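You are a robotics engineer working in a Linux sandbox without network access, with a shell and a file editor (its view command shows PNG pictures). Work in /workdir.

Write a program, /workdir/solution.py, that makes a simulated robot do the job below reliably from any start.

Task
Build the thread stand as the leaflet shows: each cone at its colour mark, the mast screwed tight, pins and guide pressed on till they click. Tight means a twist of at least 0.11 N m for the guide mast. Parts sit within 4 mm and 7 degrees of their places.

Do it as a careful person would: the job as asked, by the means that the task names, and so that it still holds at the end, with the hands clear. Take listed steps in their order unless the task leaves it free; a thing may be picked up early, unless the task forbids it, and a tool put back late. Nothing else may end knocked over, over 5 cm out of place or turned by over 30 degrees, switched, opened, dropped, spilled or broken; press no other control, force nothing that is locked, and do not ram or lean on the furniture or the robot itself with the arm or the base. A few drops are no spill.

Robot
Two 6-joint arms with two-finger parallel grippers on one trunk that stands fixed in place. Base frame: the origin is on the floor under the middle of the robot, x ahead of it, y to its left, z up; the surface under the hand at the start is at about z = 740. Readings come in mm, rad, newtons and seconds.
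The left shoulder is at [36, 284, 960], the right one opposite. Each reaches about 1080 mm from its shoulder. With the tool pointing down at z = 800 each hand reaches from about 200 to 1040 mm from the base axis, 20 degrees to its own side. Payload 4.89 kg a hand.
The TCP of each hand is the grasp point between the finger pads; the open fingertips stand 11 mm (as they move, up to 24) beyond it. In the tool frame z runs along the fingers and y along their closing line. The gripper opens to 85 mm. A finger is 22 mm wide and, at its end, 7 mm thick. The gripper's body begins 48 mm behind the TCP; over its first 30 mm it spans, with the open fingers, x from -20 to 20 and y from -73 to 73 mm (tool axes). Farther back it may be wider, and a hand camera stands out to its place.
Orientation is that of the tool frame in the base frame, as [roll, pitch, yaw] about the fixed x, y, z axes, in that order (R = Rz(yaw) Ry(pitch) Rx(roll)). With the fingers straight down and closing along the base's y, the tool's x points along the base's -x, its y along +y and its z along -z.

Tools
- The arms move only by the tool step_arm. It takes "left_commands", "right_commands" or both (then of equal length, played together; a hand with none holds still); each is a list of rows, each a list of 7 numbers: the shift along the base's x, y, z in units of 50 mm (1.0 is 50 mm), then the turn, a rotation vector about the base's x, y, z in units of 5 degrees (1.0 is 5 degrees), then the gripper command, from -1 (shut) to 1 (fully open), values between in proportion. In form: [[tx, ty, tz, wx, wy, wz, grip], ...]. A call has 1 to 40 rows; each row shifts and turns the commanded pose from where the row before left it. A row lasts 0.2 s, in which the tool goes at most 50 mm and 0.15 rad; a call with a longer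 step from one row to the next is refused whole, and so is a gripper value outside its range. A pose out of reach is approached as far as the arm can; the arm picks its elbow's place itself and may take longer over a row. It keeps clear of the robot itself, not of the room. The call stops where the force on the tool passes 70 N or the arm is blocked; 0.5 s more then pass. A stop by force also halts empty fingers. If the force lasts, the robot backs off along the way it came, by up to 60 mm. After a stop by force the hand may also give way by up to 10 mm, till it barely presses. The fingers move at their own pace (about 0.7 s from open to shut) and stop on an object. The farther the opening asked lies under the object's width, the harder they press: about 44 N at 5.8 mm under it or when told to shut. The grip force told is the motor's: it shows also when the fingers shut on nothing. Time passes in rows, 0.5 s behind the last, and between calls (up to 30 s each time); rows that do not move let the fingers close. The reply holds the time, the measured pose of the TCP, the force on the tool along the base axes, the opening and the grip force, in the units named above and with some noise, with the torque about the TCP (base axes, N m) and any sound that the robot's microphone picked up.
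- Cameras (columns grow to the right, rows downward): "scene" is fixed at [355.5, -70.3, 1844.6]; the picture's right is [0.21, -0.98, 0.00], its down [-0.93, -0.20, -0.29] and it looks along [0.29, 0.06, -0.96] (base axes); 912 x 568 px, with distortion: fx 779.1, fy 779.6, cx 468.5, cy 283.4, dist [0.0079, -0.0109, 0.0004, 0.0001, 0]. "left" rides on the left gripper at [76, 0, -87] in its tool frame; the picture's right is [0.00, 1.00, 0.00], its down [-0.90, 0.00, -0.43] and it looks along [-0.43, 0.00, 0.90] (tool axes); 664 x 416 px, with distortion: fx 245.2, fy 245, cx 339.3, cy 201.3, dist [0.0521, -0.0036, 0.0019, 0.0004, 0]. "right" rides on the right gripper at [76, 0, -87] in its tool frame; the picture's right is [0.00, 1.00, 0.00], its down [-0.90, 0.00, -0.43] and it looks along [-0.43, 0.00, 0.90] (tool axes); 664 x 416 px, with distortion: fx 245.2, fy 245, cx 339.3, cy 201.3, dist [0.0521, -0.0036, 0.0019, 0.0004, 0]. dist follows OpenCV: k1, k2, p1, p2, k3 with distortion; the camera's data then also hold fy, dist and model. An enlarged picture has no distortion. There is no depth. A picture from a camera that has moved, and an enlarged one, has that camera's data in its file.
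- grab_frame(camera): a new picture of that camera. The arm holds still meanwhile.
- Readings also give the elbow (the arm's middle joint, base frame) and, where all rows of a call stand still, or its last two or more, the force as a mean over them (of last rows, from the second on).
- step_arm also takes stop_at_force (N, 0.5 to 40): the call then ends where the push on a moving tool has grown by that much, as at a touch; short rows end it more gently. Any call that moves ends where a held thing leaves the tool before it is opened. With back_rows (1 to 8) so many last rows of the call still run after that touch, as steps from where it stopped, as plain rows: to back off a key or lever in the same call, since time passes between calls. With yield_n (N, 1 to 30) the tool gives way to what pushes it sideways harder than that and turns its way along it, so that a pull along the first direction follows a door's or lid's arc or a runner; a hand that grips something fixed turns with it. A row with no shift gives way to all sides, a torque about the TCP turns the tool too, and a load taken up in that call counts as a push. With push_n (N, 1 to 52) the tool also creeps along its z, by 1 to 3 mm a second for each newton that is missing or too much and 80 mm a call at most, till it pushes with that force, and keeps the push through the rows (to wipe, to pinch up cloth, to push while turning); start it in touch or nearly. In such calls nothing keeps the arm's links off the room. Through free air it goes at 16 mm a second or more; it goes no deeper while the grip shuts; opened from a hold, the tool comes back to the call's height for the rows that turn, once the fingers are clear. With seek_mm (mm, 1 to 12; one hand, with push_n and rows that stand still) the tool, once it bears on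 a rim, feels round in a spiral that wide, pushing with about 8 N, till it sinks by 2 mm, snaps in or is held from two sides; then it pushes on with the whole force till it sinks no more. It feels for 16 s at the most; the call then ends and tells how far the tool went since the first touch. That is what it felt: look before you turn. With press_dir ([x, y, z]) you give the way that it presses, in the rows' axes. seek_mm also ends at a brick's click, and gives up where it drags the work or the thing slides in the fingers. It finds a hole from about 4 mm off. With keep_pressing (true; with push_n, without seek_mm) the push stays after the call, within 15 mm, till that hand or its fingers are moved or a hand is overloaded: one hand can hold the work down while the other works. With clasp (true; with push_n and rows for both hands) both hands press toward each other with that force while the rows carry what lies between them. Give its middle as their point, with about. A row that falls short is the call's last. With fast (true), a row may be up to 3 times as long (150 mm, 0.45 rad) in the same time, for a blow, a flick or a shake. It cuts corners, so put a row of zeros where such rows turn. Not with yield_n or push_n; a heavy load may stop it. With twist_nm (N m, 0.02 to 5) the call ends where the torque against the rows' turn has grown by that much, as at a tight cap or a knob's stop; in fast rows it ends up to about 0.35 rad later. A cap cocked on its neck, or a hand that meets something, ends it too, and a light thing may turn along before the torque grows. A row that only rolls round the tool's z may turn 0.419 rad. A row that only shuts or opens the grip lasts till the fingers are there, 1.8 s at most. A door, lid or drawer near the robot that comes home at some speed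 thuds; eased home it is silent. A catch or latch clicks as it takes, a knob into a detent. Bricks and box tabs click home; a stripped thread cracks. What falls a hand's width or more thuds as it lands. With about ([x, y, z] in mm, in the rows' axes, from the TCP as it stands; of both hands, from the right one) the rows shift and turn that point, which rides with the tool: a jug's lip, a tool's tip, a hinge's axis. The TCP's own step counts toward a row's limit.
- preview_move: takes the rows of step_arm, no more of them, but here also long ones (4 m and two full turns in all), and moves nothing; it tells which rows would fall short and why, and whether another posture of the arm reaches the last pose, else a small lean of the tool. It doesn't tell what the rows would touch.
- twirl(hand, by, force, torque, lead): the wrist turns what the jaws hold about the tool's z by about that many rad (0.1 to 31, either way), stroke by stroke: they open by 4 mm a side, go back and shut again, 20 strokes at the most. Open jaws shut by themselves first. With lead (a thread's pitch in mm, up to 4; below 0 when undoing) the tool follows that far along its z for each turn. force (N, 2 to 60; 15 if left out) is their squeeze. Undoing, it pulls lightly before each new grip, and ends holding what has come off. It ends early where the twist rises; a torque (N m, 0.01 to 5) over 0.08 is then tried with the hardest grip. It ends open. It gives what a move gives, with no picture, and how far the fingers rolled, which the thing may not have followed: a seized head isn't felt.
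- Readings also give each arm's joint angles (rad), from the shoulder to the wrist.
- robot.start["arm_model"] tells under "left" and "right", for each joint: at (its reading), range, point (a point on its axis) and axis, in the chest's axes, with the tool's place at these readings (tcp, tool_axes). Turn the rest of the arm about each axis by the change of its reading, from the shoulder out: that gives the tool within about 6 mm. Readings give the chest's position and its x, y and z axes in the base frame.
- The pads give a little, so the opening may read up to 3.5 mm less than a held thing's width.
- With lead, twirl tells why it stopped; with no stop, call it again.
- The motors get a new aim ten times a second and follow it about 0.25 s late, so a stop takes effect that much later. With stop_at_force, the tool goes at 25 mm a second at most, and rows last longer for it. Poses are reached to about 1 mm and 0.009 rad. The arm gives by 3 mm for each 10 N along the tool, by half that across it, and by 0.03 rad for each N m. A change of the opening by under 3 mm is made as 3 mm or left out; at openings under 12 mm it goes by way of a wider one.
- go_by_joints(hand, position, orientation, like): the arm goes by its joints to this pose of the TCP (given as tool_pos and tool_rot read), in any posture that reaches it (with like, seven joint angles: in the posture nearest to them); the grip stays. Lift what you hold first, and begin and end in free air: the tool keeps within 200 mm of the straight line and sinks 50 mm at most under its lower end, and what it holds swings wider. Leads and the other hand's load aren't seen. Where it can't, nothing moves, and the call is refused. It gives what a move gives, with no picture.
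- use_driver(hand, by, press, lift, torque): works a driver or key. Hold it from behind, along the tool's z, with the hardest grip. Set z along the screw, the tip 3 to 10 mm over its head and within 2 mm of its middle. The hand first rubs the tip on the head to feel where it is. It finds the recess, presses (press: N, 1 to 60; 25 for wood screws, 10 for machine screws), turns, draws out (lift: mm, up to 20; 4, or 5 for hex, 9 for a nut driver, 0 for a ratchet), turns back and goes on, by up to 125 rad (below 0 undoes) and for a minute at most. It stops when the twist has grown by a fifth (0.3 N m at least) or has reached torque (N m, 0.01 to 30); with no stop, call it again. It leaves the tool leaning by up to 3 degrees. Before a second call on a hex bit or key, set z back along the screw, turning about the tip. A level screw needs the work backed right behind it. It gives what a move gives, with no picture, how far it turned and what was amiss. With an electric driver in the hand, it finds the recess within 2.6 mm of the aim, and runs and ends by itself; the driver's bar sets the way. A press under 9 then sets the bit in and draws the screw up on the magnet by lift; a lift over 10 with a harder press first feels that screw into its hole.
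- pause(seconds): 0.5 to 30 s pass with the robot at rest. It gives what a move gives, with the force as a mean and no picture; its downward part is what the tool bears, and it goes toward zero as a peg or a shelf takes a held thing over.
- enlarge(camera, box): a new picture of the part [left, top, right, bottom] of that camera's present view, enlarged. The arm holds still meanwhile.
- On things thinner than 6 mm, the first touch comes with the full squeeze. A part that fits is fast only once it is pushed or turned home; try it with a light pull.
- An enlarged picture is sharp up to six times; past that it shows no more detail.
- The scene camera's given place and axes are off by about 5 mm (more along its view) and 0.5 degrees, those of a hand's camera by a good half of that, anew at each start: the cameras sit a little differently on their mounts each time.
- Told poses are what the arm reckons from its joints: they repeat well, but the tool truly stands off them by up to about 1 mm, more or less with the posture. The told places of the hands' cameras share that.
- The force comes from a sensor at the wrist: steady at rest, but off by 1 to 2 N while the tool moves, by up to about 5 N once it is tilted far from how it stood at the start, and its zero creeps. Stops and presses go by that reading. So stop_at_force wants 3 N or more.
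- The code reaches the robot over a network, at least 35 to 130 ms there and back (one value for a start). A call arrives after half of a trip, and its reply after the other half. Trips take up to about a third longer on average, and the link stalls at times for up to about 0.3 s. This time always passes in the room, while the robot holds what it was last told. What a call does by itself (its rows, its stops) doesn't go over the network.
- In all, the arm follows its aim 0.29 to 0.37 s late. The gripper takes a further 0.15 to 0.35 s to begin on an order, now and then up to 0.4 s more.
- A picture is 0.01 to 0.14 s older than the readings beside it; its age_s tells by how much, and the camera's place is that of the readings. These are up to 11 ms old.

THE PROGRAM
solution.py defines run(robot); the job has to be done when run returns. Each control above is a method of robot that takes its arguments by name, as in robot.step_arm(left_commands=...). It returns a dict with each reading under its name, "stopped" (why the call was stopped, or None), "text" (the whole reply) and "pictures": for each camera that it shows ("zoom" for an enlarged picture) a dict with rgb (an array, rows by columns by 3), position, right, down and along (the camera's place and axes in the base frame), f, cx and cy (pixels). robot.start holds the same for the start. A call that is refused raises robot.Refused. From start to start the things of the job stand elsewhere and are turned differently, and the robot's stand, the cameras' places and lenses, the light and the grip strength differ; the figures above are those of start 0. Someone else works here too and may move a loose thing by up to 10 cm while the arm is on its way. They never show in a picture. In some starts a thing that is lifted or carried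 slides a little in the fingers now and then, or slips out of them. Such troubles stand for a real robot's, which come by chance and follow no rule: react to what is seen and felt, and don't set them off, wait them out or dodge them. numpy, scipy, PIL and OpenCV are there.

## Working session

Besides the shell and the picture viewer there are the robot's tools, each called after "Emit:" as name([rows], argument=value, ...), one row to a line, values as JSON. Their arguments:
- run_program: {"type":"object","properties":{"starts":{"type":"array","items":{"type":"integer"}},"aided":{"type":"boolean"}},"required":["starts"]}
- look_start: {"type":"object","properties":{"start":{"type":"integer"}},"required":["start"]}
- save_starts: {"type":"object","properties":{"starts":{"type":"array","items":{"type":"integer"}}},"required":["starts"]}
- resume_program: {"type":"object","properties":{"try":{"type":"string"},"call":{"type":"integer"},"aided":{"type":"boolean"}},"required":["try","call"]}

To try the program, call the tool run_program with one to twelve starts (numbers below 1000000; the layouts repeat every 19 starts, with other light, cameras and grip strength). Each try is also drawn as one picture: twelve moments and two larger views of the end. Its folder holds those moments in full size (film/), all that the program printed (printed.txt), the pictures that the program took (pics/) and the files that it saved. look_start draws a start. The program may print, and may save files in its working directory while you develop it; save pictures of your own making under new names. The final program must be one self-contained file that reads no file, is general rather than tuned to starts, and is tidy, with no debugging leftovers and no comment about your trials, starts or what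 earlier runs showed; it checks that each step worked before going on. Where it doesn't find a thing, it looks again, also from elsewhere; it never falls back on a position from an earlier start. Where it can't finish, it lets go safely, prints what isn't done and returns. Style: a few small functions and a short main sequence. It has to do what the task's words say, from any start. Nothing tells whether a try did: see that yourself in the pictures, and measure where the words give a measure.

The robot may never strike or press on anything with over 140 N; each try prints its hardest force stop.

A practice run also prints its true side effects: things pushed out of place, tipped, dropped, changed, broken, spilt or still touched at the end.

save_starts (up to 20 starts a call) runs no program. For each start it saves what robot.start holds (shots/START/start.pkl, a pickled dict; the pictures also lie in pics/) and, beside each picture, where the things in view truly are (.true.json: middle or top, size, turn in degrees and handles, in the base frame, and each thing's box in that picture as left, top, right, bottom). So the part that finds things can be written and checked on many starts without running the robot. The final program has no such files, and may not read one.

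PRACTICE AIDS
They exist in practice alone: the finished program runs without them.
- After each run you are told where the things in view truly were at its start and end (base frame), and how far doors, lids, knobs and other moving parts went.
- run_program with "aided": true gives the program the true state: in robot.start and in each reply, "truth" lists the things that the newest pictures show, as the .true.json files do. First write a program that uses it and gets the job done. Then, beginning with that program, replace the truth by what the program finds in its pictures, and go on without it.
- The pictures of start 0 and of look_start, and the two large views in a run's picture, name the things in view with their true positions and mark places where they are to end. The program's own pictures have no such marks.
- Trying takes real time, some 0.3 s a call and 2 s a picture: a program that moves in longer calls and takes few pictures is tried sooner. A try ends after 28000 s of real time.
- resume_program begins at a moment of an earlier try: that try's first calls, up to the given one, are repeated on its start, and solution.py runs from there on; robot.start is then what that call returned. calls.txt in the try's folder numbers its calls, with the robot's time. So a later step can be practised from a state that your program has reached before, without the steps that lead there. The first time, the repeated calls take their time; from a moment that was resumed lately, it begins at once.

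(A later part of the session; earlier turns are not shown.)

View /workdir/view/m.png

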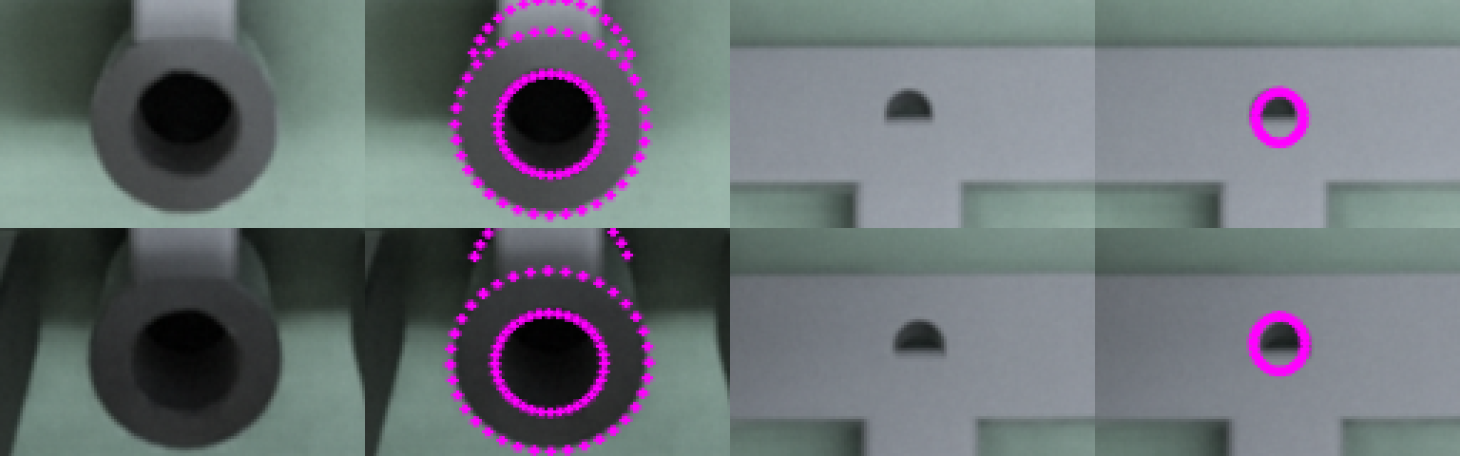

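```bash
cd /workdir/dev && cat p1_see.py
```

```text
"""Builds the thread stand: pins, dishes, pads, holders, mast, cones and guide, in the leaflet's order.

Lengths are in mm and angles in degrees. A thing's place is the middle of its underside.
A hand's pose is (x, y, z, yaw, tilt, roll); with no tilt and roll the fingers point straight down.
"""
from contextlib import suppress
from dataclasses import dataclass, field, replace
from functools import cached_property
from itertools import product

import cv2
import numpy as np
from scipy.optimize import least_squares
from scipy.spatial.transform import Rotation

TABLE_Z, PLATE_Z = 740.0, 761.0
UP = np.array([0.0, 0.0, 1.0])
RANDOM = np.random.default_rng(0)


class Trouble(Exception):
    """A step did not work."""


def turn(yaw):
    return Rotation.from_euler("z", yaw, degrees=True)


def spun(points, yaws):
    """The points turned about z by each of the yaws: an array of yaws by points by 3."""
    angle = np.radians(yaws)[:, None]
    cos, sin, (x, y, z) = np.cos(angle), np.sin(angle), np.asarray(points, float).T
    return np.stack([cos * x - sin * y, sin * x + cos * y, z + 0 * cos], -1)


def apart(a, b):
    """The level distance between two places."""
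    return float(np.hypot(a[0] - b[0], a[1] - b[1]))


def wrapped(angle):
    return (angle + 180) % 360 - 180


@dataclass(eq=False)
class Thing:
    kind: str
    place: np.ndarray
    rot: Rotation = field(default_factory=Rotation.identity)
    score: float = 1.0
    colour: str = ""
    shown: tuple = (-1, 999)  # the heights between which its outline is looked for

    @property
    def length(self):
        return max(box[5] for box in BULK[self.kind])

    @property
    def radius(self):
        return max(box[4] for box in BULK[self.kind])

    @property
    def middle(self):
        return self.at(UP * self.length / 2)

    @property
    def lying(self):
        """On its side or upside down."""
        return bool(self.rot.apply(UP)[2] < 0.7)

    @property
    def inverted(self):
        return bool(self.rot.apply(UP)[2] < -0.7)

    @property
    def sideways(self):
        return self.lying and not self.inverted

    @property
    def yaw(self):
        """Where its x points, or its top if it is on its side."""
        x, y, _ = self.rot.apply(UP if self.sideways else [1, 0, 0])
        return np.degrees(np.arctan2(y, x))

    @property
    def boxes(self):
        """The room that it takes, as rows (x, y, yaw, half length, half width, corner radius, top)."""
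        if self.sideways:
            return [[*self.middle[:2], self.yaw, (self.length - self.radius) / 2, 0, self.radius, self.bottom + 2 * self.radius]]
        return [[*self.at([x, y, 0])[:2], self.yaw, length, width, radius, self.bottom + height]
                for x, y, length, width, radius, height in BULK[self.kind]]

    @property
    def skin(self):
        """Points that span the room it takes."""
        return self.at([[x + dx * (length + radius), y + dy * (width + radius), z]
                        for x, y, length, width, radius, height in BULK[self.kind] for z in (0, height / 2, height)
                        for dx, dy in ((1, 0), (-1, 0), (0, 1), (0, -1), (0, 0.5), (0, -0.5))])

    @property
    def bottom(self):
        return self.middle[2] - (self.radius if self.sideways else self.length / 2)

    @property
    def top(self):
        return max(box[6] for box in self.boxes)

    @property
    def floor(self):
        """The height of the table or of the plate, whichever it rests on."""
        return PLATE_Z if self.bottom > TABLE_Z + 7 else TABLE_Z

    @property
    def astray(self):
        return self.lying or self.floor == PLATE_Z

    def lower(self, length):
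        return replace(self, shown=(-1, length))

    def upper(self, length):
        return replace(self, shown=(self.length - length, 999))

    def at(self, points):
        return self.place + self.rot.apply(points)


# ---------------------------------------------------------------- what the things look like

MAT, FELT, WOOD, YELLOW, RED, BLUE, DARK, LIGHT, GLARE, OTHER, STRAY, UPRIGHT, ACROSS = (1 << bit for bit in range(13))
TABLE, PALE, METAL, THREAD = MAT | GLARE, LIGHT | GLARE, DARK | LIGHT, YELLOW | RED | BLUE
GREY = DARK | PALE
SOLID = FELT | WOOD | THREAD | GREY | OTHER
COLOURS = {"yellow": YELLOW, "red": RED, "blue": BLUE}
HOLES = np.array([[0, 95, 21], [0, 0, 21], [0, -95, 21]], float)
MARKS = HOLES + [-43, 0, 0.3]
STUD = np.array([72, 0, 21], float)
RACK_PINS, RACK_MAST = [[-75, 0, 6], [-27, 0, 6], [21, 0, 6]], [75, 0, 6]


def grid(xs, ys, zs):
    return np.array(list(product(xs, ys, zs)), float)


def ring(radii, z, count=12):
    return spun(grid(radii, [0], [z]), np.arange(count) * 360 / count).reshape(-1, 3)


def around(points, radius):
    return (np.asarray(points)[:, None] + ring([radius], 0, 4)).reshape(-1, 3)


def lying_pattern(length, radius, colours):
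    along, beyond = np.linspace(-0.42, 0.42, 9) * length, length / 2 + 8 + 0.6 * radius
    return ([(grid([0], [0], [radius]), colours)],
            [(grid(along[::8], [0], [radius]), colours), (grid(along, [-0.4 * radius, 0.4 * radius], [radius]), colours),
             (np.r_[grid(along[::2], [-1.2 * radius - 8, 1.2 * radius + 8], [radius]),
                    grid([-beyond, beyond], [-3, 0, 3], [radius])], TABLE)],
            np.arange(-90, 90, 3))


def standing_pattern(length, radius):
    heights = np.linspace(0.3, 0.93, 8) * length
    return ([(grid([radius - 2], [0], [length]), ACROSS), (grid([0], [-radius, radius], heights), UPRIGHT)], [], [])


# Each kind is a list of tests (points, colours they should show). The first list is laid out with x pointing
# away from the camera, the second is tried at each of the yaws.
PATTERNS = {
    "dish": ([(grid([0], [17], [5]), DARK), (ring([35, 40], 5), TABLE), (ring([14, 20, 26], 7), DARK)], [], []),
    "pad": ([(grid([0], [16], [8]), FELT), (ring([12, 17, 22], 8), FELT), (ring([31, 36], 4), TABLE)], [], []),
    "holder": ([(grid([0], [0], [40]), GREY), (grid([-16, 0, 16], [-28, 28], [20]), TABLE), (ring([11], 40), PALE),
                (ring([3], 40, 6), DARK), (np.r_[grid([-28], [-9, 9], [0]), grid([26], [-9, 9], [40])], TABLE),
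                (np.r_[grid([-19], [-6, 6], [2]), grid([0], [-17, 17], [4, 16])], SOLID)], [], []),
    "cone": ([(grid([0], [0], [110]), GREY), (grid([0], [-19, 19], [20, 45, 70, 90]), THREAD),
              (ring([4, 9], 110, 8), GREY), (grid([-22], [-8, 0, 8], [14]), THREAD),
              (np.r_[grid([0], [-35, 35], [10, 50, 90]), grid([-36], [-10, 10], [0])], TABLE | FELT | WOOD | GREY)],
             [], []),
    "guide": ([(grid([0], [0], [26]), GREY), (ring([24], 13), TABLE), (ring([9], 26, 8), GREY)],
              [(grid([-45], [0], [8]), METAL), (grid([-71], [-60, 60], [8]), METAL),
               (grid([-75, -67], [-80, -60, -30, 30, 60, 80], [8]), METAL),
               (grid([-86, -56], [-100, -70, -40, 40, 70, 100], [6]), TABLE)],
              np.arange(-180, 180, 3)),
    "rack": ([(grid([0], [20], [26]), WOOD), (ring([25], 26), WOOD | PALE)],
             [(grid([93], [0], [26]), WOOD), (grid([-93, 93], [-26, 0, 26], [26]), WOOD),
              (grid([-114, 114], [-20, 0, 20], [13]), TABLE | GREY), (grid([-50, 0, 50], [-26, 26], [26]), WOOD),
              (grid([-90, -30, 30, 90], [-45, 45], [13]), TABLE | GREY)],
             np.arange(-180, 0, 2)),
    "plate": ([(grid([0], [0], [21]), GREY), (ring([24], 21, 6), PALE), (ring([43], 21, 24), PALE | THREAD)],
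              [(MARKS[1:2], THREAD), (around(MARKS, 3), THREAD), (around(HOLES, 2), DARK),
               (np.r_[around(HOLES, 13), grid([30, 80], [-125, -50, 50, 125], [21])], PALE)],
              np.arange(-20, 21, 2)),
    "marks": ([(grid([0], [0], [21]), SOLID), (ring([43], 21, 24), SOLID)],
              [(MARKS[1:2], THREAD), (around(MARKS, 3), THREAD), (np.r_[MARKS - [10, 10, 0], MARKS - [10, -10, 0]], PALE)],
              np.arange(-30, 31, 2)),
    "leaflet": ([(grid([6], [0], [8]), GREY), (ring([14], 0, 8), TABLE | GREY), (grid([-12], [-4, 4], [0]), TABLE)],
                [(grid([6], np.arange(-200, 201, 40), [8]), GREY), (grid([-7], np.arange(-200, 201, 40), [0]), TABLE),
                 (grid([6], [-222, 222], [4]), TABLE), (grid([6], [-200, 200], [8]), GREY)],
                np.arange(-20, 21, 1)),
    "standing pin": standing_pattern(105, 6), "standing mast": standing_pattern(190, 7),
    "lying pin": lying_pattern(105, 6, STRAY), "lying mast": lying_pattern(190, 8, STRAY),
    "lying cone": lying_pattern(90, 24, THREAD),
    "lying holder": ([(grid([0], [0], [18]), STRAY), (ring([7, 14], 18), STRAY), (ring([10], 18), GREY),
                      (ring([36], 18), TABLE)], [], []),
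}

# How a part lies when it has fallen over: the lean of its axis, the height of its middle, and where along it to take it.
LYING = {"pin": (90, 6, 62), "mast": (91.5, 9, 90), "cone": (94.5, 24.5, 70), "holder": (96, 18, 23),
         "dish": (180, 5, 5), "guide": (165.5, 16, 13)}

# Edges: level circles (x, y, z, radius, side), where side 1 shows only toward the camera and -1 only away from it,
# and the flanks of round shafts (low z, its radius, high z, its radius).
OUTLINES = {
    "hole": ([(0, 0, 0, 6.2, 0)], []),
    "mark": ([(0, 0, 0, 7.8, 0)], []),
    "stud": ([(0, 0, 8, 3.2, 0), (0, 0, 0, 4, 1)], []),
    "pin": ([(0, 0, 105, 4, 0), (0, 0, 0, 5.5, 1)], [(2, 6, 98, 6)]),
    "mast": ([(0, 0, 190, 5.4, 0), (0, 0, 188, 7, 0), (0, 0, 0.5, 11, 1), (0, 0, 38, 11, 1), (0, 0, 40, 7, 1)],
             [(2, 11.2, 36, 11.2), (44, 7, 186, 7)]),
    "dish": ([(0, 0, 9.6, 29, 0), (0, 0, 9.6, 27, 0), (0, 0, 0.4, 29, 1), (0, 0, 0.4, 6.9, -1), (0, 0, 3.3, 6.9, 1)], []),
    "pad": ([(0, 0, 7.2, 25.2, 0), (0, 0, 0.8, 25.2, 1), (0, 0, 0.8, 6.9, -1), (0, 0, 7.2, 6.9, 0)], []),
    "holder": ([(0, 0, 40, 6.75, 0), (0, 0, 40, 14.1, 0), (0, 0, 0, 21.7, 1), (0, 0, 3, 21.7, 1)], []),
    "cone": ([(0, 0, 110, 11, 0), (0, 0, 110, 13, -1), (0, 0, 100, 14.2, 1), (0, 0, 99.5, 19.8, 0),
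              (0, 0, 10, 28, 1)], [(15, 29, 92, 22.5)]),
    "guide": ([(0, 0, 26.3, 12.9, 0), (0, 0, 4, 12.9, 1), *((-71.2, y, 10.2, 3.2, 0) for y in (-94.8, 0, 94.8))], []),
    "lying dish": ([(0, 0, 0.4, 29, 0), (0, 0, 9.6, 29, 1), (0, 0, 0.4, 6.9, 0), (0, 0, 3.3, 6.9, -1)], []),
    "lying guide": ([(0, 0, 0, 12.9, 0), (0, 0, 0, 7.2, 0), (0, 0, 26, 12.9, 1),
                     *((-71.2, y, 2, 3.2, 0) for y in (-94.8, 0, 94.8))], []),
    "lying pin": ([(0, 0, 105, 4, 1), (0, 0, 0, 5.5, 1)], [(0.3, 6, 4, 6), (6, 6, 99, 6), (100.9, 5.9, 104.7, 4.1)]),
    "lying mast": ([(0, 0, 190, 5.4, 1), (0, 0, 0, 11, 1)], [(2, 11, 36, 11), (44, 7, 115, 7), (115, 7, 186, 7)]),
    "lying holder": ([(0, 0, 40, 15, 1), (0, 0, 0, 21.7, 1)], [(3, 21, 39, 15.5)]),
    "lying cone": ([(0, 0, 110, 13, 1), (0, 0, 0, 28, 1), (0, 0, 10, 28, 1), (0, 0, 99.5, 19.8, 1)],
                   [(15, 29, 92, 22.5), (101, 14, 109, 13)]),
}

# The room that a thing takes: boxes with rounded corners (x, y, half length, half width, corner radius, height).
BULK = {
    "pin": [(0, 0, 0, 0, 6, 105)], "mast": [(0, 0, 0, 0, 7, 190), (0, 0, 0, 0, 11, 40)],
    "dish": [(0, 0, 0, 0, 29, 10)], "pad": [(0, 0, 0, 0, 26, 8)], "holder": [(0, 0, 0, 0, 22, 40)],
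    "cone": [(0, 0, 0, 0, 29, 60), (0, 0, 0, 0, 24, 110)],
    "guide": [(0, 0, 0, 0, 13, 26), (-35, 0, 35, 7, 0, 12), (-71, 0, 9, 105, 0, 12)],
    "hole": [(0, 0, 0, 0, 6, 0)], "stud": [(0, 0, 0, 0, 4, 8)], "rack": [(0, 0, 93, 23, 12, 26)],
    "top": [(18.5, 0, 73.5, 140, 0, 21)],
    "rim": [(-55, 0, 0, 140, 0, 21), (92, 0, 0, 140, 0, 21), (18.5, -140, 73.5, 0, 0, 21), (18.5, 140, 73.5, 0, 0, 21)],
    "leaflet": [(120 + z / 2, 0, 120, 212, 0, z + 28) for z in range(0, 280, 28)],
    # The plate's place on the table also tells where the walls are, and the strip of stores along the back one.
    "plate": [(18.5, 0, 73.5, 140, 0, 21), (72, 0, 0, 0, 4, 29), (665, 0, 300, 900, 0, 110),
              (760, 0, 300, 900, 0, 2000), (0, -925, 1500, 300, 0, 2000)],
}


# ---------------------------------------------------------------- seeing

def fingertip(opening):
    """How far the fingertips stand beyond the TCP."""
    return np.interp(opening, [0, 30, 50, 60, 70, 85], [24, 23.8, 21.3, 19.1, 16.5, 11.3])


class View:
    """A hand camera's picture. mount corrects the camera's told pose: its shift and turn, then the arm's shift."""

    def __init__(self, picture, tool_place, tool_rot, opening, mount):
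        self.picture, self.tool_place, self.tool_rot, self.opening = picture, tool_place, tool_rot, opening
        self.told = Rotation.from_matrix([picture["right"], picture["down"], picture["along"]]).as_matrix()
        self.focal = np.array([picture["f"], picture.get("fy", picture["f"])])
        self.centre = np.array([picture["cx"], picture["cy"]])
        self.lens = np.array(picture.get("dist", np.zeros(5)), float)
        self.size = np.array(picture["rgb"].shape[1::-1])
        self.remount(mount)

    def remount(self, mount):
        self.place = self.picture["position"] + mount[:3] @ self.told + mount[6:9]
        self.axes = Rotation.from_rotvec(mount[3:6], degrees=True).as_matrix() @ self.told
        return self

    def pixels(self, points):
        local = (points - self.place) @ self.axes.T
        x, y = (np.clip(local[..., i] / np.maximum(local[..., 2], 1e-3), -2, 2) for i in (0, 1))
        (k1, k2, p1, p2, k3), r2 = self.lens, x * x + y * y
        gain = 1 + r2 * (k1 + r2 * (k2 + r2 * k3))
        bent = [x * gain + 2 * p1 * x * y + p2 * (r2 + 2 * x * x), y * gain + 2 * p2 * x * y + p1 * (r2 + 2 * y * y)]
        return np.stack(bent, -1) * self.focal + self.centre

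    def behind_hand(self, points, margin=0.0):
        """Whether the fingers or the palm hide these points."""
        to_tool = self.tool_rot.as_matrix()
        eye, ray = (self.place - self.tool_place) @ to_tool, (points - self.place) @ to_tool
        hidden = np.zeros(points.shape[:-1], bool)
        for x, end, gap in [(x, fingertip(self.opening), self.opening / 2) for x in (11, 0, -11)] + [(20, -58, -9)]:
            share = (x - eye[0]) / np.minimum(ray[..., 0], -1e-6)
            y, z = eye[1] + share * ray[..., 1], eye[2] + share * ray[..., 2]
            hidden |= (share < 1) & (z < end + margin) & (abs(y) > gap - margin)
        return hidden

    def shows(self, points):
        pixels = self.pixels(points)
        return ((pixels > 2) & (pixels < self.size - 3)).all(-1) & ~self.behind_hand(points, 2.5)

    @cached_property
    def logs(self):
        return np.log(cv2.GaussianBlur(np.float32(self.picture["rgb"]), (0, 0), 0.8) + 8)

    @cached_property
    def paint(self):
        """Each pixel's colour class, judged against the table's own colour; 0 where the hand is in the way."""
        slopes = (np.dstack(np.meshgrid(*map(np.arange, self.size))) - self.centre) / self.focal
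        slopes /= 1 + self.lens[0] * 0.85 * (slopes ** 2).sum(-1, keepdims=True)
        seen = ~self.behind_hand(self.place + 1000 * (slopes @ self.axes[:2] + self.axes[2]), 5)
        red, light, blue = self.logs[..., 0] - self.logs[..., 1], self.logs[..., 1], self.logs[..., 2] - self.logs[..., 1]
        green = -np.maximum(red, blue)
        glare = (light > np.log(255)) & (green > 0.04)
        table = seen & (green > 0.7 * np.percentile(green[seen], 85))
        red, blue = red - np.median(red[table]), blue - np.median(blue[table])
        table = seen & (abs(red) < 0.06) & (abs(blue) < 0.06)
        sums = [cv2.blur(np.float32(image), (121, 121)) for image in (light * table, table)]
        light = light - (sums[0] + 0.02 * np.median(light[table])) / (sums[1] + 0.02)
        grey = (red + blue > 0.1) & (red > 0.03) & (red < 0.36) & (blue > -0.06) & (blue < 0.36)
        rules = [((red > 0.6) & (blue > -0.15), RED), ((blue < -0.25) & (red > 0) & (red < -0.7 * blue), YELLOW),
                 ((red > 0.2) & (blue < -0.08), WOOD), ((blue > 0.36) & (red < 0.1), BLUE),
                 ((red < -0.17) & (blue < 0.05), FELT), (light < -0.9, DARK), (grey & glare, GLARE),
                 (grey, DARK * (light < -0.1) + LIGHT * (light > -0.4)), ((abs(red) < 0.17) & (abs(blue) < 0.17), MAT)]
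        paint = np.select(*zip(*rules), OTHER)
        behind_pins = cv2.morphologyEx(np.uint8(paint == WOOD), cv2.MORPH_CLOSE, np.ones((25, 25), np.uint8))
        return np.pad((paint | WOOD * behind_pins) * seen, 1).astype(np.uint16)

    def cover(self, things):
        """The pixels of the paint that these things cover."""
        covered = np.zeros(self.paint.shape, np.uint8)
        for thing in things:
            for x, y, length, width, radius, height in BULK[thing.kind]:
                corners = grid([x - length, x + length], [y - width, y + width], [0, height])
                pixels = self.pixels(thing.at((corners[:, None] + ring([radius + 2], 0)).reshape(-1, 3)))
                cv2.fillConvexPoly(covered, cv2.convexHull(np.int32(pixels + 1.5)), 1)
        return covered > 0

    def hide(self, things):
        self.paint = self.paint * ~self.cover(things)

    def mark_strays(self, plate, known, kind):
        """Paints the bare plate as table too and what is neither as STRAY, adds the edges that are UPRIGHT or run
        ACROSS those, and hides the known things but for flat ones that a part of this kind may lie on."""
        flat = [thing for thing in known if thing.kind in ("dish", "pad") and thing.kind != kind]
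        detail = abs(self.logs - cv2.GaussianBlur(self.logs, (0, 0), 1.6)).mean(-1)
        plain = cv2.morphologyEx(np.uint8(detail < 0.012 + 2.5 * np.median(detail)), cv2.MORPH_OPEN, np.ones((7, 7)))
        on_top = (np.pad(plain, 1) > 0) & (self.paint & PALE > 0) & self.cover([replace(plate, kind="top")])
        colours = self.paint | np.where(on_top | (self.paint & MAT > 0), GLARE, STRAY) | GLARE * self.cover(flat)
        colours *= ~self.cover([replace(plate, kind="rim"), *(thing for thing in known if thing not in flat)])
        upward = (np.dstack(np.meshgrid(*map(np.arange, self.size))) - self.pixels(self.place - UP)) @ [1, 1j]
        along = np.pad(-(self.edges[1] @ [1, -1j] * np.exp(2j * np.angle(upward))).real, 1)
        edges = np.select([along > 0.25, along < -0.25], [UPRIGHT, ACROSS], OTHER)
        edges *= ~self.cover([thing for thing in known if thing.top > PLATE_Z + 10])
        self.paint = (self.paint > 0) * (colours | edges)

    def paint_at(self, points):
        pixels = np.clip(self.pixels(points) + 1.5, 0, self.size + 1).astype(int)
        return self.paint[pixels[..., 1], pixels[..., 0]]

    @cached_property
    def edges(self):
        """Edge strength with its doubled direction, from widely to finely blurred."""
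        logs = cv2.GaussianBlur(self.logs, (0, 0), 1.0)
        dx, dy = cv2.Sobel(logs, cv2.CV_32F, 1, 0), cv2.Sobel(logs, cv2.CV_32F, 0, 1)
        doubled = np.dstack([(dx * dx - dy * dy).sum(-1), 2 * (dx * dy).sum(-1)])
        size = np.sqrt(np.linalg.norm(doubled, axis=-1, keepdims=True)) + 1e-6
        doubled /= size * (size + 4 * np.median(size))
        return {blur: cv2.GaussianBlur(doubled, (0, 0), blur) * np.float32(np.hypot(1, blur / 3)) for blur in (8, 4, 2, 1)}


def sift(view, tests, places, yaws, scores):
    """Multiplies the scores by the share of each test that holds, and keeps the poses that still may be right."""
    for points, colours in tests:
        paint = view.paint_at(places[:, None] + spun(points, yaws))
        seen = (paint > 0).sum(1)
        scores = scores * (paint & colours > 0).sum(1) / np.maximum(seen, 0.8 * len(points))
        good = scores > 0.3
        places, yaws, scores = places[good], yaws[good], scores[good]
    return places, yaws, scores


def find(view, kind, area, floor=TABLE_Z):
    """The things of this kind that rest at the floor's height within area (x0, x1, y0, y1), the best match first."""
    facing, turned, tried = PATTERNS[kind]
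    places = np.stack(np.meshgrid(np.arange(*area[:2], 3.0), np.arange(*area[2:], 3.0), floor), -1).reshape(-1, 3)
    away = (places - view.place).T
    near = np.hypot(*away[:2]) < -1.4 * away[2]
    places, yaws, scores = sift(view, facing, places[near], np.degrees(np.arctan2(away[1], away[0]))[near], 1.0)
    if turned:
        places, yaws, scores = sift(view, turned, places.repeat(len(tried), 0), np.tile(tried, len(places)),
                                    scores.repeat(len(tried)))
    things = []
    while len(scores):
        best = scores.argmax()
        distance, swing = np.linalg.norm(places - places[best], axis=1), wrapped(yaws - yaws[best])
        peak = (distance < 15) & (scores > 0.9 * scores[best]) & ((abs(swing) < 15) | (not turned))
        yaw = yaws[best] + swing[peak].mean() if turned else 0
        things.append(Thing(kind, places[peak].mean(0), turn(yaw), scores[best]))
        places, yaws, scores = places[distance > 45], yaws[distance > 45], scores[distance > 45]
    return things


def colour_at(views, points):
    paint = np.array([view.paint_at(points) for view in views])
    return max(COLOURS, key=lambda name: np.count_nonzero(paint & COLOURS[name]))


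def colour_of(view, thing):
    return colour_at([view], thing.at(ring([17], 60))) if thing.kind == "cone" else ""


def outline(thing, eye):
    """Points on the edges that a thing shows to an eye, and the edges' directions there, in the thing's axes."""
    (circles, flanks), eye = OUTLINES["lying " * thing.lying + thing.kind], thing.rot.inv().apply(eye - thing.place)
    points, directions = [], []
    for x, y, z, radius, side in circles:
        out = ring([1], 0, 36)
        rim = [x, y, z] + radius * out
        shown = side * ((eye - rim) * out).sum(1) >= 0
        points.append(rim[shown])
        directions.append(np.cross(UP, out)[shown])
    for low, low_radius, high, high_radius in flanks:
        reach = np.hypot(*eye[:2])
        for sign in (-1, 1) if reach > 1.5 * low_radius else ():
            out = turn(sign * np.degrees(np.arccos(low_radius / reach))).apply([eye[0] / reach, eye[1] / reach, 0])
            points.append(np.linspace(out * low_radius + UP * low, out * high_radius + UP * high, 24))
            directions.append(np.gradient(points[-1], axis=0))
    points, directions = np.concatenate(points), np.concatenate(directions)
    wanted = (points[:, 2] > thing.shown[0]) & (points[:, 2] < thing.shown[1])
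    return points[wanted], directions[wanted]


def edge_meter(view, changed, change, scale):
    """A function that tells how well a thing's outline, after changes near this one, lies on the view's edges."""
    now = changed(change)
    points, directions = (array * scale for array in outline(now, view.place))
    shown = view.shows(now.at(points))
    points, directions = np.r_[points[:1], points[shown]], np.r_[directions[:1], directions[shown]]
    pixels = view.pixels(now.at(points))
    along = (view.pixels(now.at(points + 0.1 * directions)) - pixels) @ [1, 1j]
    across = -along ** 2 / (abs(along) ** 2 + 1e-12)
    slopes = np.array([view.pixels(changed(change + step).at(points)) - pixels for step in 0.01 * np.eye(6)]) / 0.01

    def meter(changes, blur):
        moved = np.float32(pixels + np.tensordot(changes - change, slopes, 1))
        found = cv2.remap(view.edges[blur], moved, None, cv2.INTER_LINEAR)
        return found[..., 0] * across.real + found[..., 1] * across.imag
    return meter


def fit(views, thing, spread, axes=Rotation.identity(), pivot=0.0, scale=1.0):
    """The thing with its outline laid on the views' edges. spread says how far it may be shifted along and turned
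    about the axes; it turns about the point at the height pivot."""
    middle, spread = thing.at(UP * pivot), np.array(spread, float)

    def changed(change):
        rot = Rotation.from_rotvec(axes.apply(change[3:] * spread[3:]), degrees=True) * thing.rot
        return replace(thing, place=middle + axes.apply(change[:3] * spread[:3]) - rot.apply(UP * pivot), rot=rot)

    def search(blurs):
        best, cover, least = np.zeros(6), np.eye(6), 20
        for blur in blurs:
            meters = [edge_meter(view, changed, best, scale) for view in views]
            for count in (4000 if blur == blurs[0] else 250, 250, 250, 250):
                changes = np.r_[[best], RANDOM.multivariate_normal(best, cover, count).clip(-3, 3) * (spread > 0)]
                found = np.hstack([meter(changes, blur) for meter in meters])
                least = max(least, found.shape[1])
                scores = found.sum(1) / least - 0.004 * (changes ** 2).sum(1)
                elite = changes[np.argsort(-scores)[:20]]
                best, cover = elite[0], 0.25 * cover + (elite - elite[0]).T @ (elite - elite[0]) / 20
        return replace(changed(best), score=float(scores.max()))

    fitted = max(map(search, [(8, 4, 2, 1), (4, 2, 1), (2, 1)]), key=lambda found: found.score)
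    log_fit(views, thing, fitted, scale)  #DBG
    return fitted


def laid(thing, spot, heading):
    """The thing fallen over toward the heading, with its middle over the spot."""
    lean, height, _ = LYING[thing.kind]
    rot = Rotation.from_euler("ZYZ", [heading, lean, 180], degrees=True)
    return replace(thing, place=spot + UP * height - rot.apply(UP * thing.length / 2), rot=rot, shown=(-1, 999))


def fit_posture(views, thing):
    """The part as it fits the views best, standing or fallen over and whichever way its top points."""
    spot, squat, fits = np.r_[thing.middle[:2], thing.floor], thing.length < 50, []
    if squat or not thing.lying:
        standing = replace(thing, place=spot, rot=turn(thing.yaw))
        fits.append(fit(views, standing, [6, 6, 0, 0, 0, 2.5 * (thing.kind == "guide")]))
    if thing.kind in ("dish", "guide"):
        fits.append(fit(views, laid(thing, spot, thing.yaw), [6, 6, 0, 0, 0, 2.5 * (thing.kind == "guide")]))
    elif thing.lying or thing.kind == "holder":
        for heading in thing.yaw + np.arange(0, 360, 30 if squat else 180):
            spread = [4 if squat else 10, 4, 3, 0, 2.5, 300 / thing.length]
            fits.append(fit(views, laid(thing, spot, heading), spread, turn(heading), thing.length / 2))
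    log("   postures", [round(seen.score, 2) for seen in fits] if len(fits) < 3 else sorted(round(seen.score, 2) for seen in fits)[::-1][:3])  #DBG
    best = max(fits, key=lambda seen: seen.score)
    return laid(best, np.r_[best.middle[:2], thing.floor], best.yaw) if best.lying else best


def on_plate(plate, place, margin):
    return (abs(plate.rot.inv().apply(place - plate.at([18.5, 0, 0]))[:2]) < np.add([73.5, 140], margin)).all()


def rests_right(plate, thing):
    return on_plate(plate, thing.middle, 0) == (thing.floor == PLATE_Z)


def strays(view, kind, plate):
    """The likeliest few matches for a part of this kind, standing or lying, on the table or on the plate."""
    (x, y, _), things = plate.place, []
    areas = {TABLE_Z: (x - 215, x + 365, y - 605, y + 605), PLATE_Z: (x - 65, x + 102, y - 150, y + 150)}
    for name, (floor, area) in product([name for name in PATTERNS if name.endswith(kind)], areas.items()):
        matches = [replace(match, kind=kind) for match in find(view, name, area, floor)]
        matches = [laid(match, match.place, match.yaw) if "lying" in name else match for match in matches]
        things += [match for match in matches if rests_right(plate, match)][:2]
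    return things


def calibrate(views, plate):
    """The camera's mount (see View) and the plate's yaw that make the views agree on the plate's holes and marks."""
    sightings = []
    for view in views:
        seen = (find(view, "plate", np.repeat(plate.place[:2], 2) + [-21, 21, -21, 21]) + [plate])[0]
        for kind, point in [("hole", hole) for hole in HOLES] + [("mark", mark) for mark in MARKS]:
            if view.shows(around([seen.at(point)], 14)).all():
                circle = fit([view], Thing(kind, seen.at(point)), [2.5, 2.5, 0, 0, 0, 0])
                if circle.score > 0.35:
                    sightings.append((view, point, view.pixels(circle.place)))

    def misses(unknown):
        for view in views:
            view.remount(unknown[:9])
        placed = Thing("plate", plate.place, turn(unknown[9]))
        return np.r_[np.ravel([view.pixels(placed.at(point)) - pixel for view, point, pixel in sightings]),
                     unknown * 0.15 / [3, 3, 3, 0.5, 0.5, 0.5, 8, 8, 1, 5]]

    if len(sightings) < 12:
        raise Trouble("too little of the base plate shows")
    solved = least_squares(misses, np.zeros(10), loss="cauchy", f_scale=0.3)
    log("calib", len(sightings), solved.x, np.percentile(abs(solved.fun), [50, 90]).round(2).tolist())  #DBG
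    return solved.x[:9], solved.x[9]
```

```bash
cd /workdir/dev && cat p2_move.py p0_log.py build.py
```

```text
# ---------------------------------------------------------------- moving

DOWN = Rotation.from_euler("y", 180, degrees=True)
HAND_CAMERA = np.array([76, 0, -87])


def rotation(poses):
    return Rotation.from_euler("ZYX", np.asarray(poses)[..., 3:] * [1, -1, 1], degrees=True) * DOWN


def raised(poses, height):
    return np.asarray(poses, float) + [0, 0, height, 0, 0, 0]


def waypoints(start, corners, step, swing):
    """The poses along straight legs, at most step mm and swing degrees apart; each corner comes twice."""
    poses = [start]
    for corner in corners:
        change = corner - poses[-1]
        if abs(change).max() > 1e-6:
            count = int(np.ceil(max(np.linalg.norm(change[:3]) / step, abs(change[3:]).sum() / swing)))
            poses += list(np.linspace(poses[-1], corner, count + 1)[len(poses) == 1:])
    return np.array(poses)


def hand_balls(opening):
    """Balls (x, y, z, radius) that fill the hand, in the tool's axes."""
    tip, half = fingertip(opening), opening / 2
    groups = [(grid([-6, 6], [-half - 4, half + 4], [tip - 6, tip - 18, tip - 30]), 6.5),
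              (grid([0], [-half - 16, half + 16], [tip - 50]), 16), (grid([0], [-half - 10, -20, 20, half + 10], [-68]), 21),
              (grid([0], [-22, 22], [-92]), 23), (grid([0], [0], [-132, -180]), 41), (grid([81], [0], [-99]), 22),
              (grid([48], [0], [-115]), 17), (grid([-42], [-12, 12], [-95, -112]), 16)]
    return np.array([[*point, radius] for points, radius in groups for point in points])


def clearance(centres, radii, blocks):
    """For each row of balls, the least gap to the blocks and (fingers aside) to the table."""
    x, y, yaw, length, width, radius, top = np.float32(blocks).T
    cos, sin = np.cos(np.radians(yaw)), np.sin(np.radians(yaw))
    dx, dy, above = (np.float32(centres[..., i, None]) - middle for i, middle in enumerate((x, y, top)))
    beside = np.hypot(np.maximum(abs(dx * cos + dy * sin) - length, 0),
                      np.maximum(abs(dy * cos - dx * sin) - width, 0)) - radius
    gaps = np.where((beside > 0) & (above > 0), np.hypot(beside, above), np.maximum(beside, above)).min(-1)
    return (np.where(np.greater(radii, 10), np.minimum(gaps, centres[..., 2] - TABLE_Z), gaps) - radii).min(-1)


class Arm:
    """One arm with its hand and camera. held is the thing in its jaws, in the tool's axes."""

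    def __init__(self, robot, side):
        self.robot, self.side, self.sign = robot, side, 1 if side == "left" else -1
        self.reply, self.mount, self.held = robot.start, np.zeros(9), None
        self.base = np.add(robot.start["chest position"], robot.start["arm_model"][side]["point"][0])
        self.jaws, self.idle_force = 85.0, 0.0

    def reading(self, name):
        return np.array(self.reply[f"{self.side}_{name}"])

    @property
    def rot(self):
        return Rotation.from_euler("xyz", self.reading("tool_rot"))

    @property
    def place(self):
        return self.reading("tool_pos") + self.mount[6:]

    @property
    def pose(self):
        yaw, pitch, roll = (self.rot * DOWN).as_euler("ZYX", degrees=True)
        joints = np.degrees(self.reading("joint angles"))
        wound = self.sign * (joints[6] - joints[0])
        return np.r_[self.place, wound + wrapped(yaw - wound), -pitch, roll]

    @property
    def push(self):
        """How hard the hand presses down, in newtons."""
        return self.reading("ft_force")[2] - self.idle_force

    @property
    def load(self):
        """The held thing in the base frame."""
        return replace(self.held, place=self.place + self.rot.apply(self.held.place), rot=self.rot * self.held.rot)

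    @load.setter
    def load(self, thing):
        self.held = Thing(thing.kind, self.rot.inv().apply(thing.place - self.place), self.rot.inv() * thing.rot,
                          colour=thing.colour)

    def links(self, poses):
        """Points along the wrist and the forearm at these poses, and whether each pose is within reach."""
        along = rotation(poses).apply(UP)
        wrist = poses[:, :3] - 242 * along
        away = (wrist - self.base)[:, :2] @ [1, 1j]
        pan = np.angle(away) + self.sign * np.arcsin(134 / np.maximum(abs(away), 134))
        out = np.c_[np.cos(pan), np.sin(pan), 0 * pan]
        across = np.cross(UP, out)
        onward = np.cross(along, across)
        knee = wrist - 100 * onward / np.linalg.norm(onward, axis=1, keepdims=True)
        forearm = knee + self.sign * 134 * across
        stretch = ((forearm - self.base) * out).sum(1) + 1j * (forearm - self.base)[:, 2]
        rise = np.angle(stretch) + np.arccos(np.clip((425 ** 2 + abs(stretch) ** 2 - 392 ** 2) / (850 * abs(stretch)), -1, 1))
        elbow = self.base + 425 * (np.cos(rise)[:, None] * out + np.sin(rise)[:, None] * UP)
        reached = (abs(stretch) < 809) & (abs(stretch) > 230) & (abs(poses[:, 3] - np.degrees(pan)) < 167)
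        points = [wrist, knee, (knee + forearm) / 2, *np.linspace(forearm, elbow, 5)]
        return np.stack(points, 1), reached

    def room(self, poses, blocks, opening=None, loaded=False):
        """The least gap between the arm (with its load, if loaded) and the blocks at each pose; -100 out of reach."""
        poses = np.atleast_2d(poses)
        balls = hand_balls(self.jaws if opening is None else opening)
        if loaded and self.held:
            balls = np.r_[balls, np.pad(self.held.skin, ((0, 0), (0, 1)), constant_values=2)]
        links, reached = self.links(poses)
        hand = poses[:, None, :3] + balls[:, :3] @ rotation(poses).as_matrix().transpose(0, 2, 1)
        gaps = np.full(len(poses), -100.0)
        gaps[reached] = clearance(np.hstack([hand, links])[reached], np.r_[balls[:, 3], [54] * links.shape[1]], blocks)
        return gaps

    def play(self, steps, **options):
        """Runs steps (shift in mm, turn in degrees) and returns how many were left when the call stopped, and why."""
        rows = [[*(step[:3] / 50), *(step[3:] / 5), self.jaws / 42.5 - 1] for step in np.array(steps, float)]
        if drop_hook(self, rows, options): return self.reply["stopped"]  #DBG
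        self.reply = self.robot.step_arm(**{self.side + "_commands": np.array(rows).tolist()}, **options)
        log_reply(self, steps, options)  #DBG
        return self.reply["stopped"]

    def follow(self, corners, step=45, **options):
        """Goes through these poses; returns why it stopped short, if it did."""
        poses = waypoints(self.pose, corners, step, 8)
        turns = rotation(poses)
        steps = np.c_[np.diff(poses[:, :3], axis=0), (turns[1:] * turns[:-1].inv()).as_rotvec(degrees=True)] \
            if len(poses) > 1 else []
        for first in range(0, len(steps), 40):
            if self.play(steps[first:first + 40], **options):
                return self.reply["stopped"]

    def shift(self, by, step=45, **options):
        count = max(1, int(np.ceil(np.linalg.norm(by) / step)))
        return self.play([[*(np.array(by) / count), 0, 0, 0]] * count, **options)

    def grip(self, opening):
        self.jaws = opening
        self.play(np.zeros((3, 6)))

    def view(self, picture):
        return View(picture, self.place, self.rot, float(self.reading("opening")), self.mount)

    def look(self):
        return self.view(self.robot.grab_frame(camera=self.side)["pictures"][self.side])

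    def zoom(self, thing, margin=8):
        """An enlarged view of the thing's outline and a margin (mm) round it."""
        start = self.robot.start
        then = Rotation.from_euler("xyz", start[self.side + "_tool_rot"])
        lens = View(start["pictures"][self.side], None, None, None, self.mount * ([1] * 6 + [0] * 3))
        points = around(thing.at(outline(thing, self.place + self.rot.apply(HAND_CAMERA))[0]), margin)
        pixels = lens.pixels(start[self.side + "_tool_pos"] + (then * self.rot.inv()).apply(points - self.place))
        low, high = np.clip([pixels.min(0), pixels.max(0)], 0, lens.size)
        size = lens.size * np.clip(((high - low) / lens.size).max(), 1 / 6, 1)
        corner = np.clip((low + high - size) / 2, 0, lens.size - size)
        reply = self.robot.enlarge(camera=self.side, box=np.int32(np.r_[corner, corner + size]).tolist())
        log_truth(reply, thing) if thing.shown[1] > 900 else None  #DBG
        return self.view(reply["pictures"]["zoom"])


# DBG-BEGIN
import time as _time
np.set_printoptions(suppress=True, precision=1, linewidth=200, floatmode="fixed")
_L = {"f": None, "bench": None, "notes": []}
def _fmt(a):
    import re
    return re.sub(r"np\.float\d\d|array|, dtype=\w+", "", " ".join(str(x) for x in a)).replace("  ", " ").replace("[ ", "[")
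def log_start(bench):
    _L["f"] = open("log.txt", "w"); _L["bench"] = bench
def log(*a):
    t = max(arm.reply["time_s"] for arm in _L["bench"].arms) if _L["bench"] else 0
    line = f"{t:6.1f} " + _fmt(a)
    if _L["f"]: _L["f"].write(line + "\n"); _L["f"].flush()
    else: print(line)
    if isinstance(a[0], str) and a[0] == "TROUBLE": _L["notes"].append(line)
def log_reply(arm, steps, options):
    r = arm.reply
    if r.get("heard") or (r["stopped"] and "stop_at_force" not in options):
        log("   reply", arm.side, r.get("heard"), r["stopped"], arm.pose, arm.reading("ft_force"), arm.reading("opening"), arm.reading("grip_force"))
_NAMES = {"pin": "spool pin", "dish": "spool dish", "pad": "felt pad", "holder": "cone holder", "cone": "thread cone", "mast": "guide mast", "guide": "thread guide"}
def log_truth(reply, thing):
    import os
    c = [t for t in reply.get("truth") or [] if _NAMES.get(thing.kind, "?") in t["name"]]
    if c:
        mid = thing.middle
        t = min(c, key=lambda t: np.linalg.norm(t["centre"] - mid))
        log("   truth", thing.kind, t["centre"] - mid + _L["bench"].arms[0].mount[6:], "tilt", t["tilt"], "yaw", t["yaw"])
def log_fit(views, thing, fitted, scale):
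    import pickle
    if thing.kind == "mark" or "fy" in views[0].picture: return
    _L["n"] = n = _L.get("n", 0) + 1
    _L.setdefault("fits", []).append(dict(n=n, t=max(arm.reply["time_s"] for arm in _L["bench"].arms), scale=scale,
        views=[(v.picture["position"], v.picture["f"], v.picture["cx"], v.picture["cy"], v.place, v.axes, v.tool_place, v.tool_rot.as_quat(), v.opening) for v in views],
        things=[(t.kind, t.place.copy(), t.rot.as_quat(), t.score, t.shown) for t in (thing, fitted)]))
    pickle.dump(_L["fits"], open("fits.pkl", "wb"))
def drop_hook(arm, rows, options):
    """practice only: opens the jaws part way along a carry"""
    d = _L.get("drop")
    while d and sum(t.kind == d[0][0] for t in _L["bench"].fitted) >= COUNTS[d[0][0]]: d.pop(0)
    if not d or not arm.held or options or len(rows) < 3 or np.abs(np.array(rows)[:, :2]).sum() < 1.0 or arm.held.kind != d[0][0]: return None
    if sum(t.kind == d[0][0] for t in _L["bench"].fitted) < d[0][2] or arm.load.lying or arm.pose[4] > 33: return None
    k = max(1, min(len(rows) - 1, int(len(rows) * d.pop(0)[1])))
    g = (PARTS[arm.held.kind].width + 14) / 42.5 - 1
    rows = [r[:6] + [r[6] if i < k - 1 else g] for i, r in enumerate(rows[:k + 3])]
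    arm.reply = arm.robot.step_arm(**{arm.side + "_commands": np.array(rows).tolist()})
    log("DROPPED", arm.held.kind, arm.load.place, arm.reply.get("heard"))
    arm.reply["stopped"] = "left the tool"
    return True
def log_end():
    log("END cpu", round(_time.process_time()))
    print("\n".join(_L["notes"][:8]))
# DBG-END
import sys,re
s=''.join(open(f'/workdir/dev/{p}.py').read() for p in ('p1_see','p0_log','p2_move','p3_job'))
if 'final' in sys.argv:
    s=re.sub(r'\n\n# DBG-BEGIN.*?# DBG-END\n','',s,flags=re.S); s=''.join(l for l in s.splitlines(True) if '#DBG' not in l)
for a in sys.argv[1:]:
    if a.endswith('.py'): s+='\n\n'+open(a).read()
open('/workdir/solution.py','w').write(s)
```

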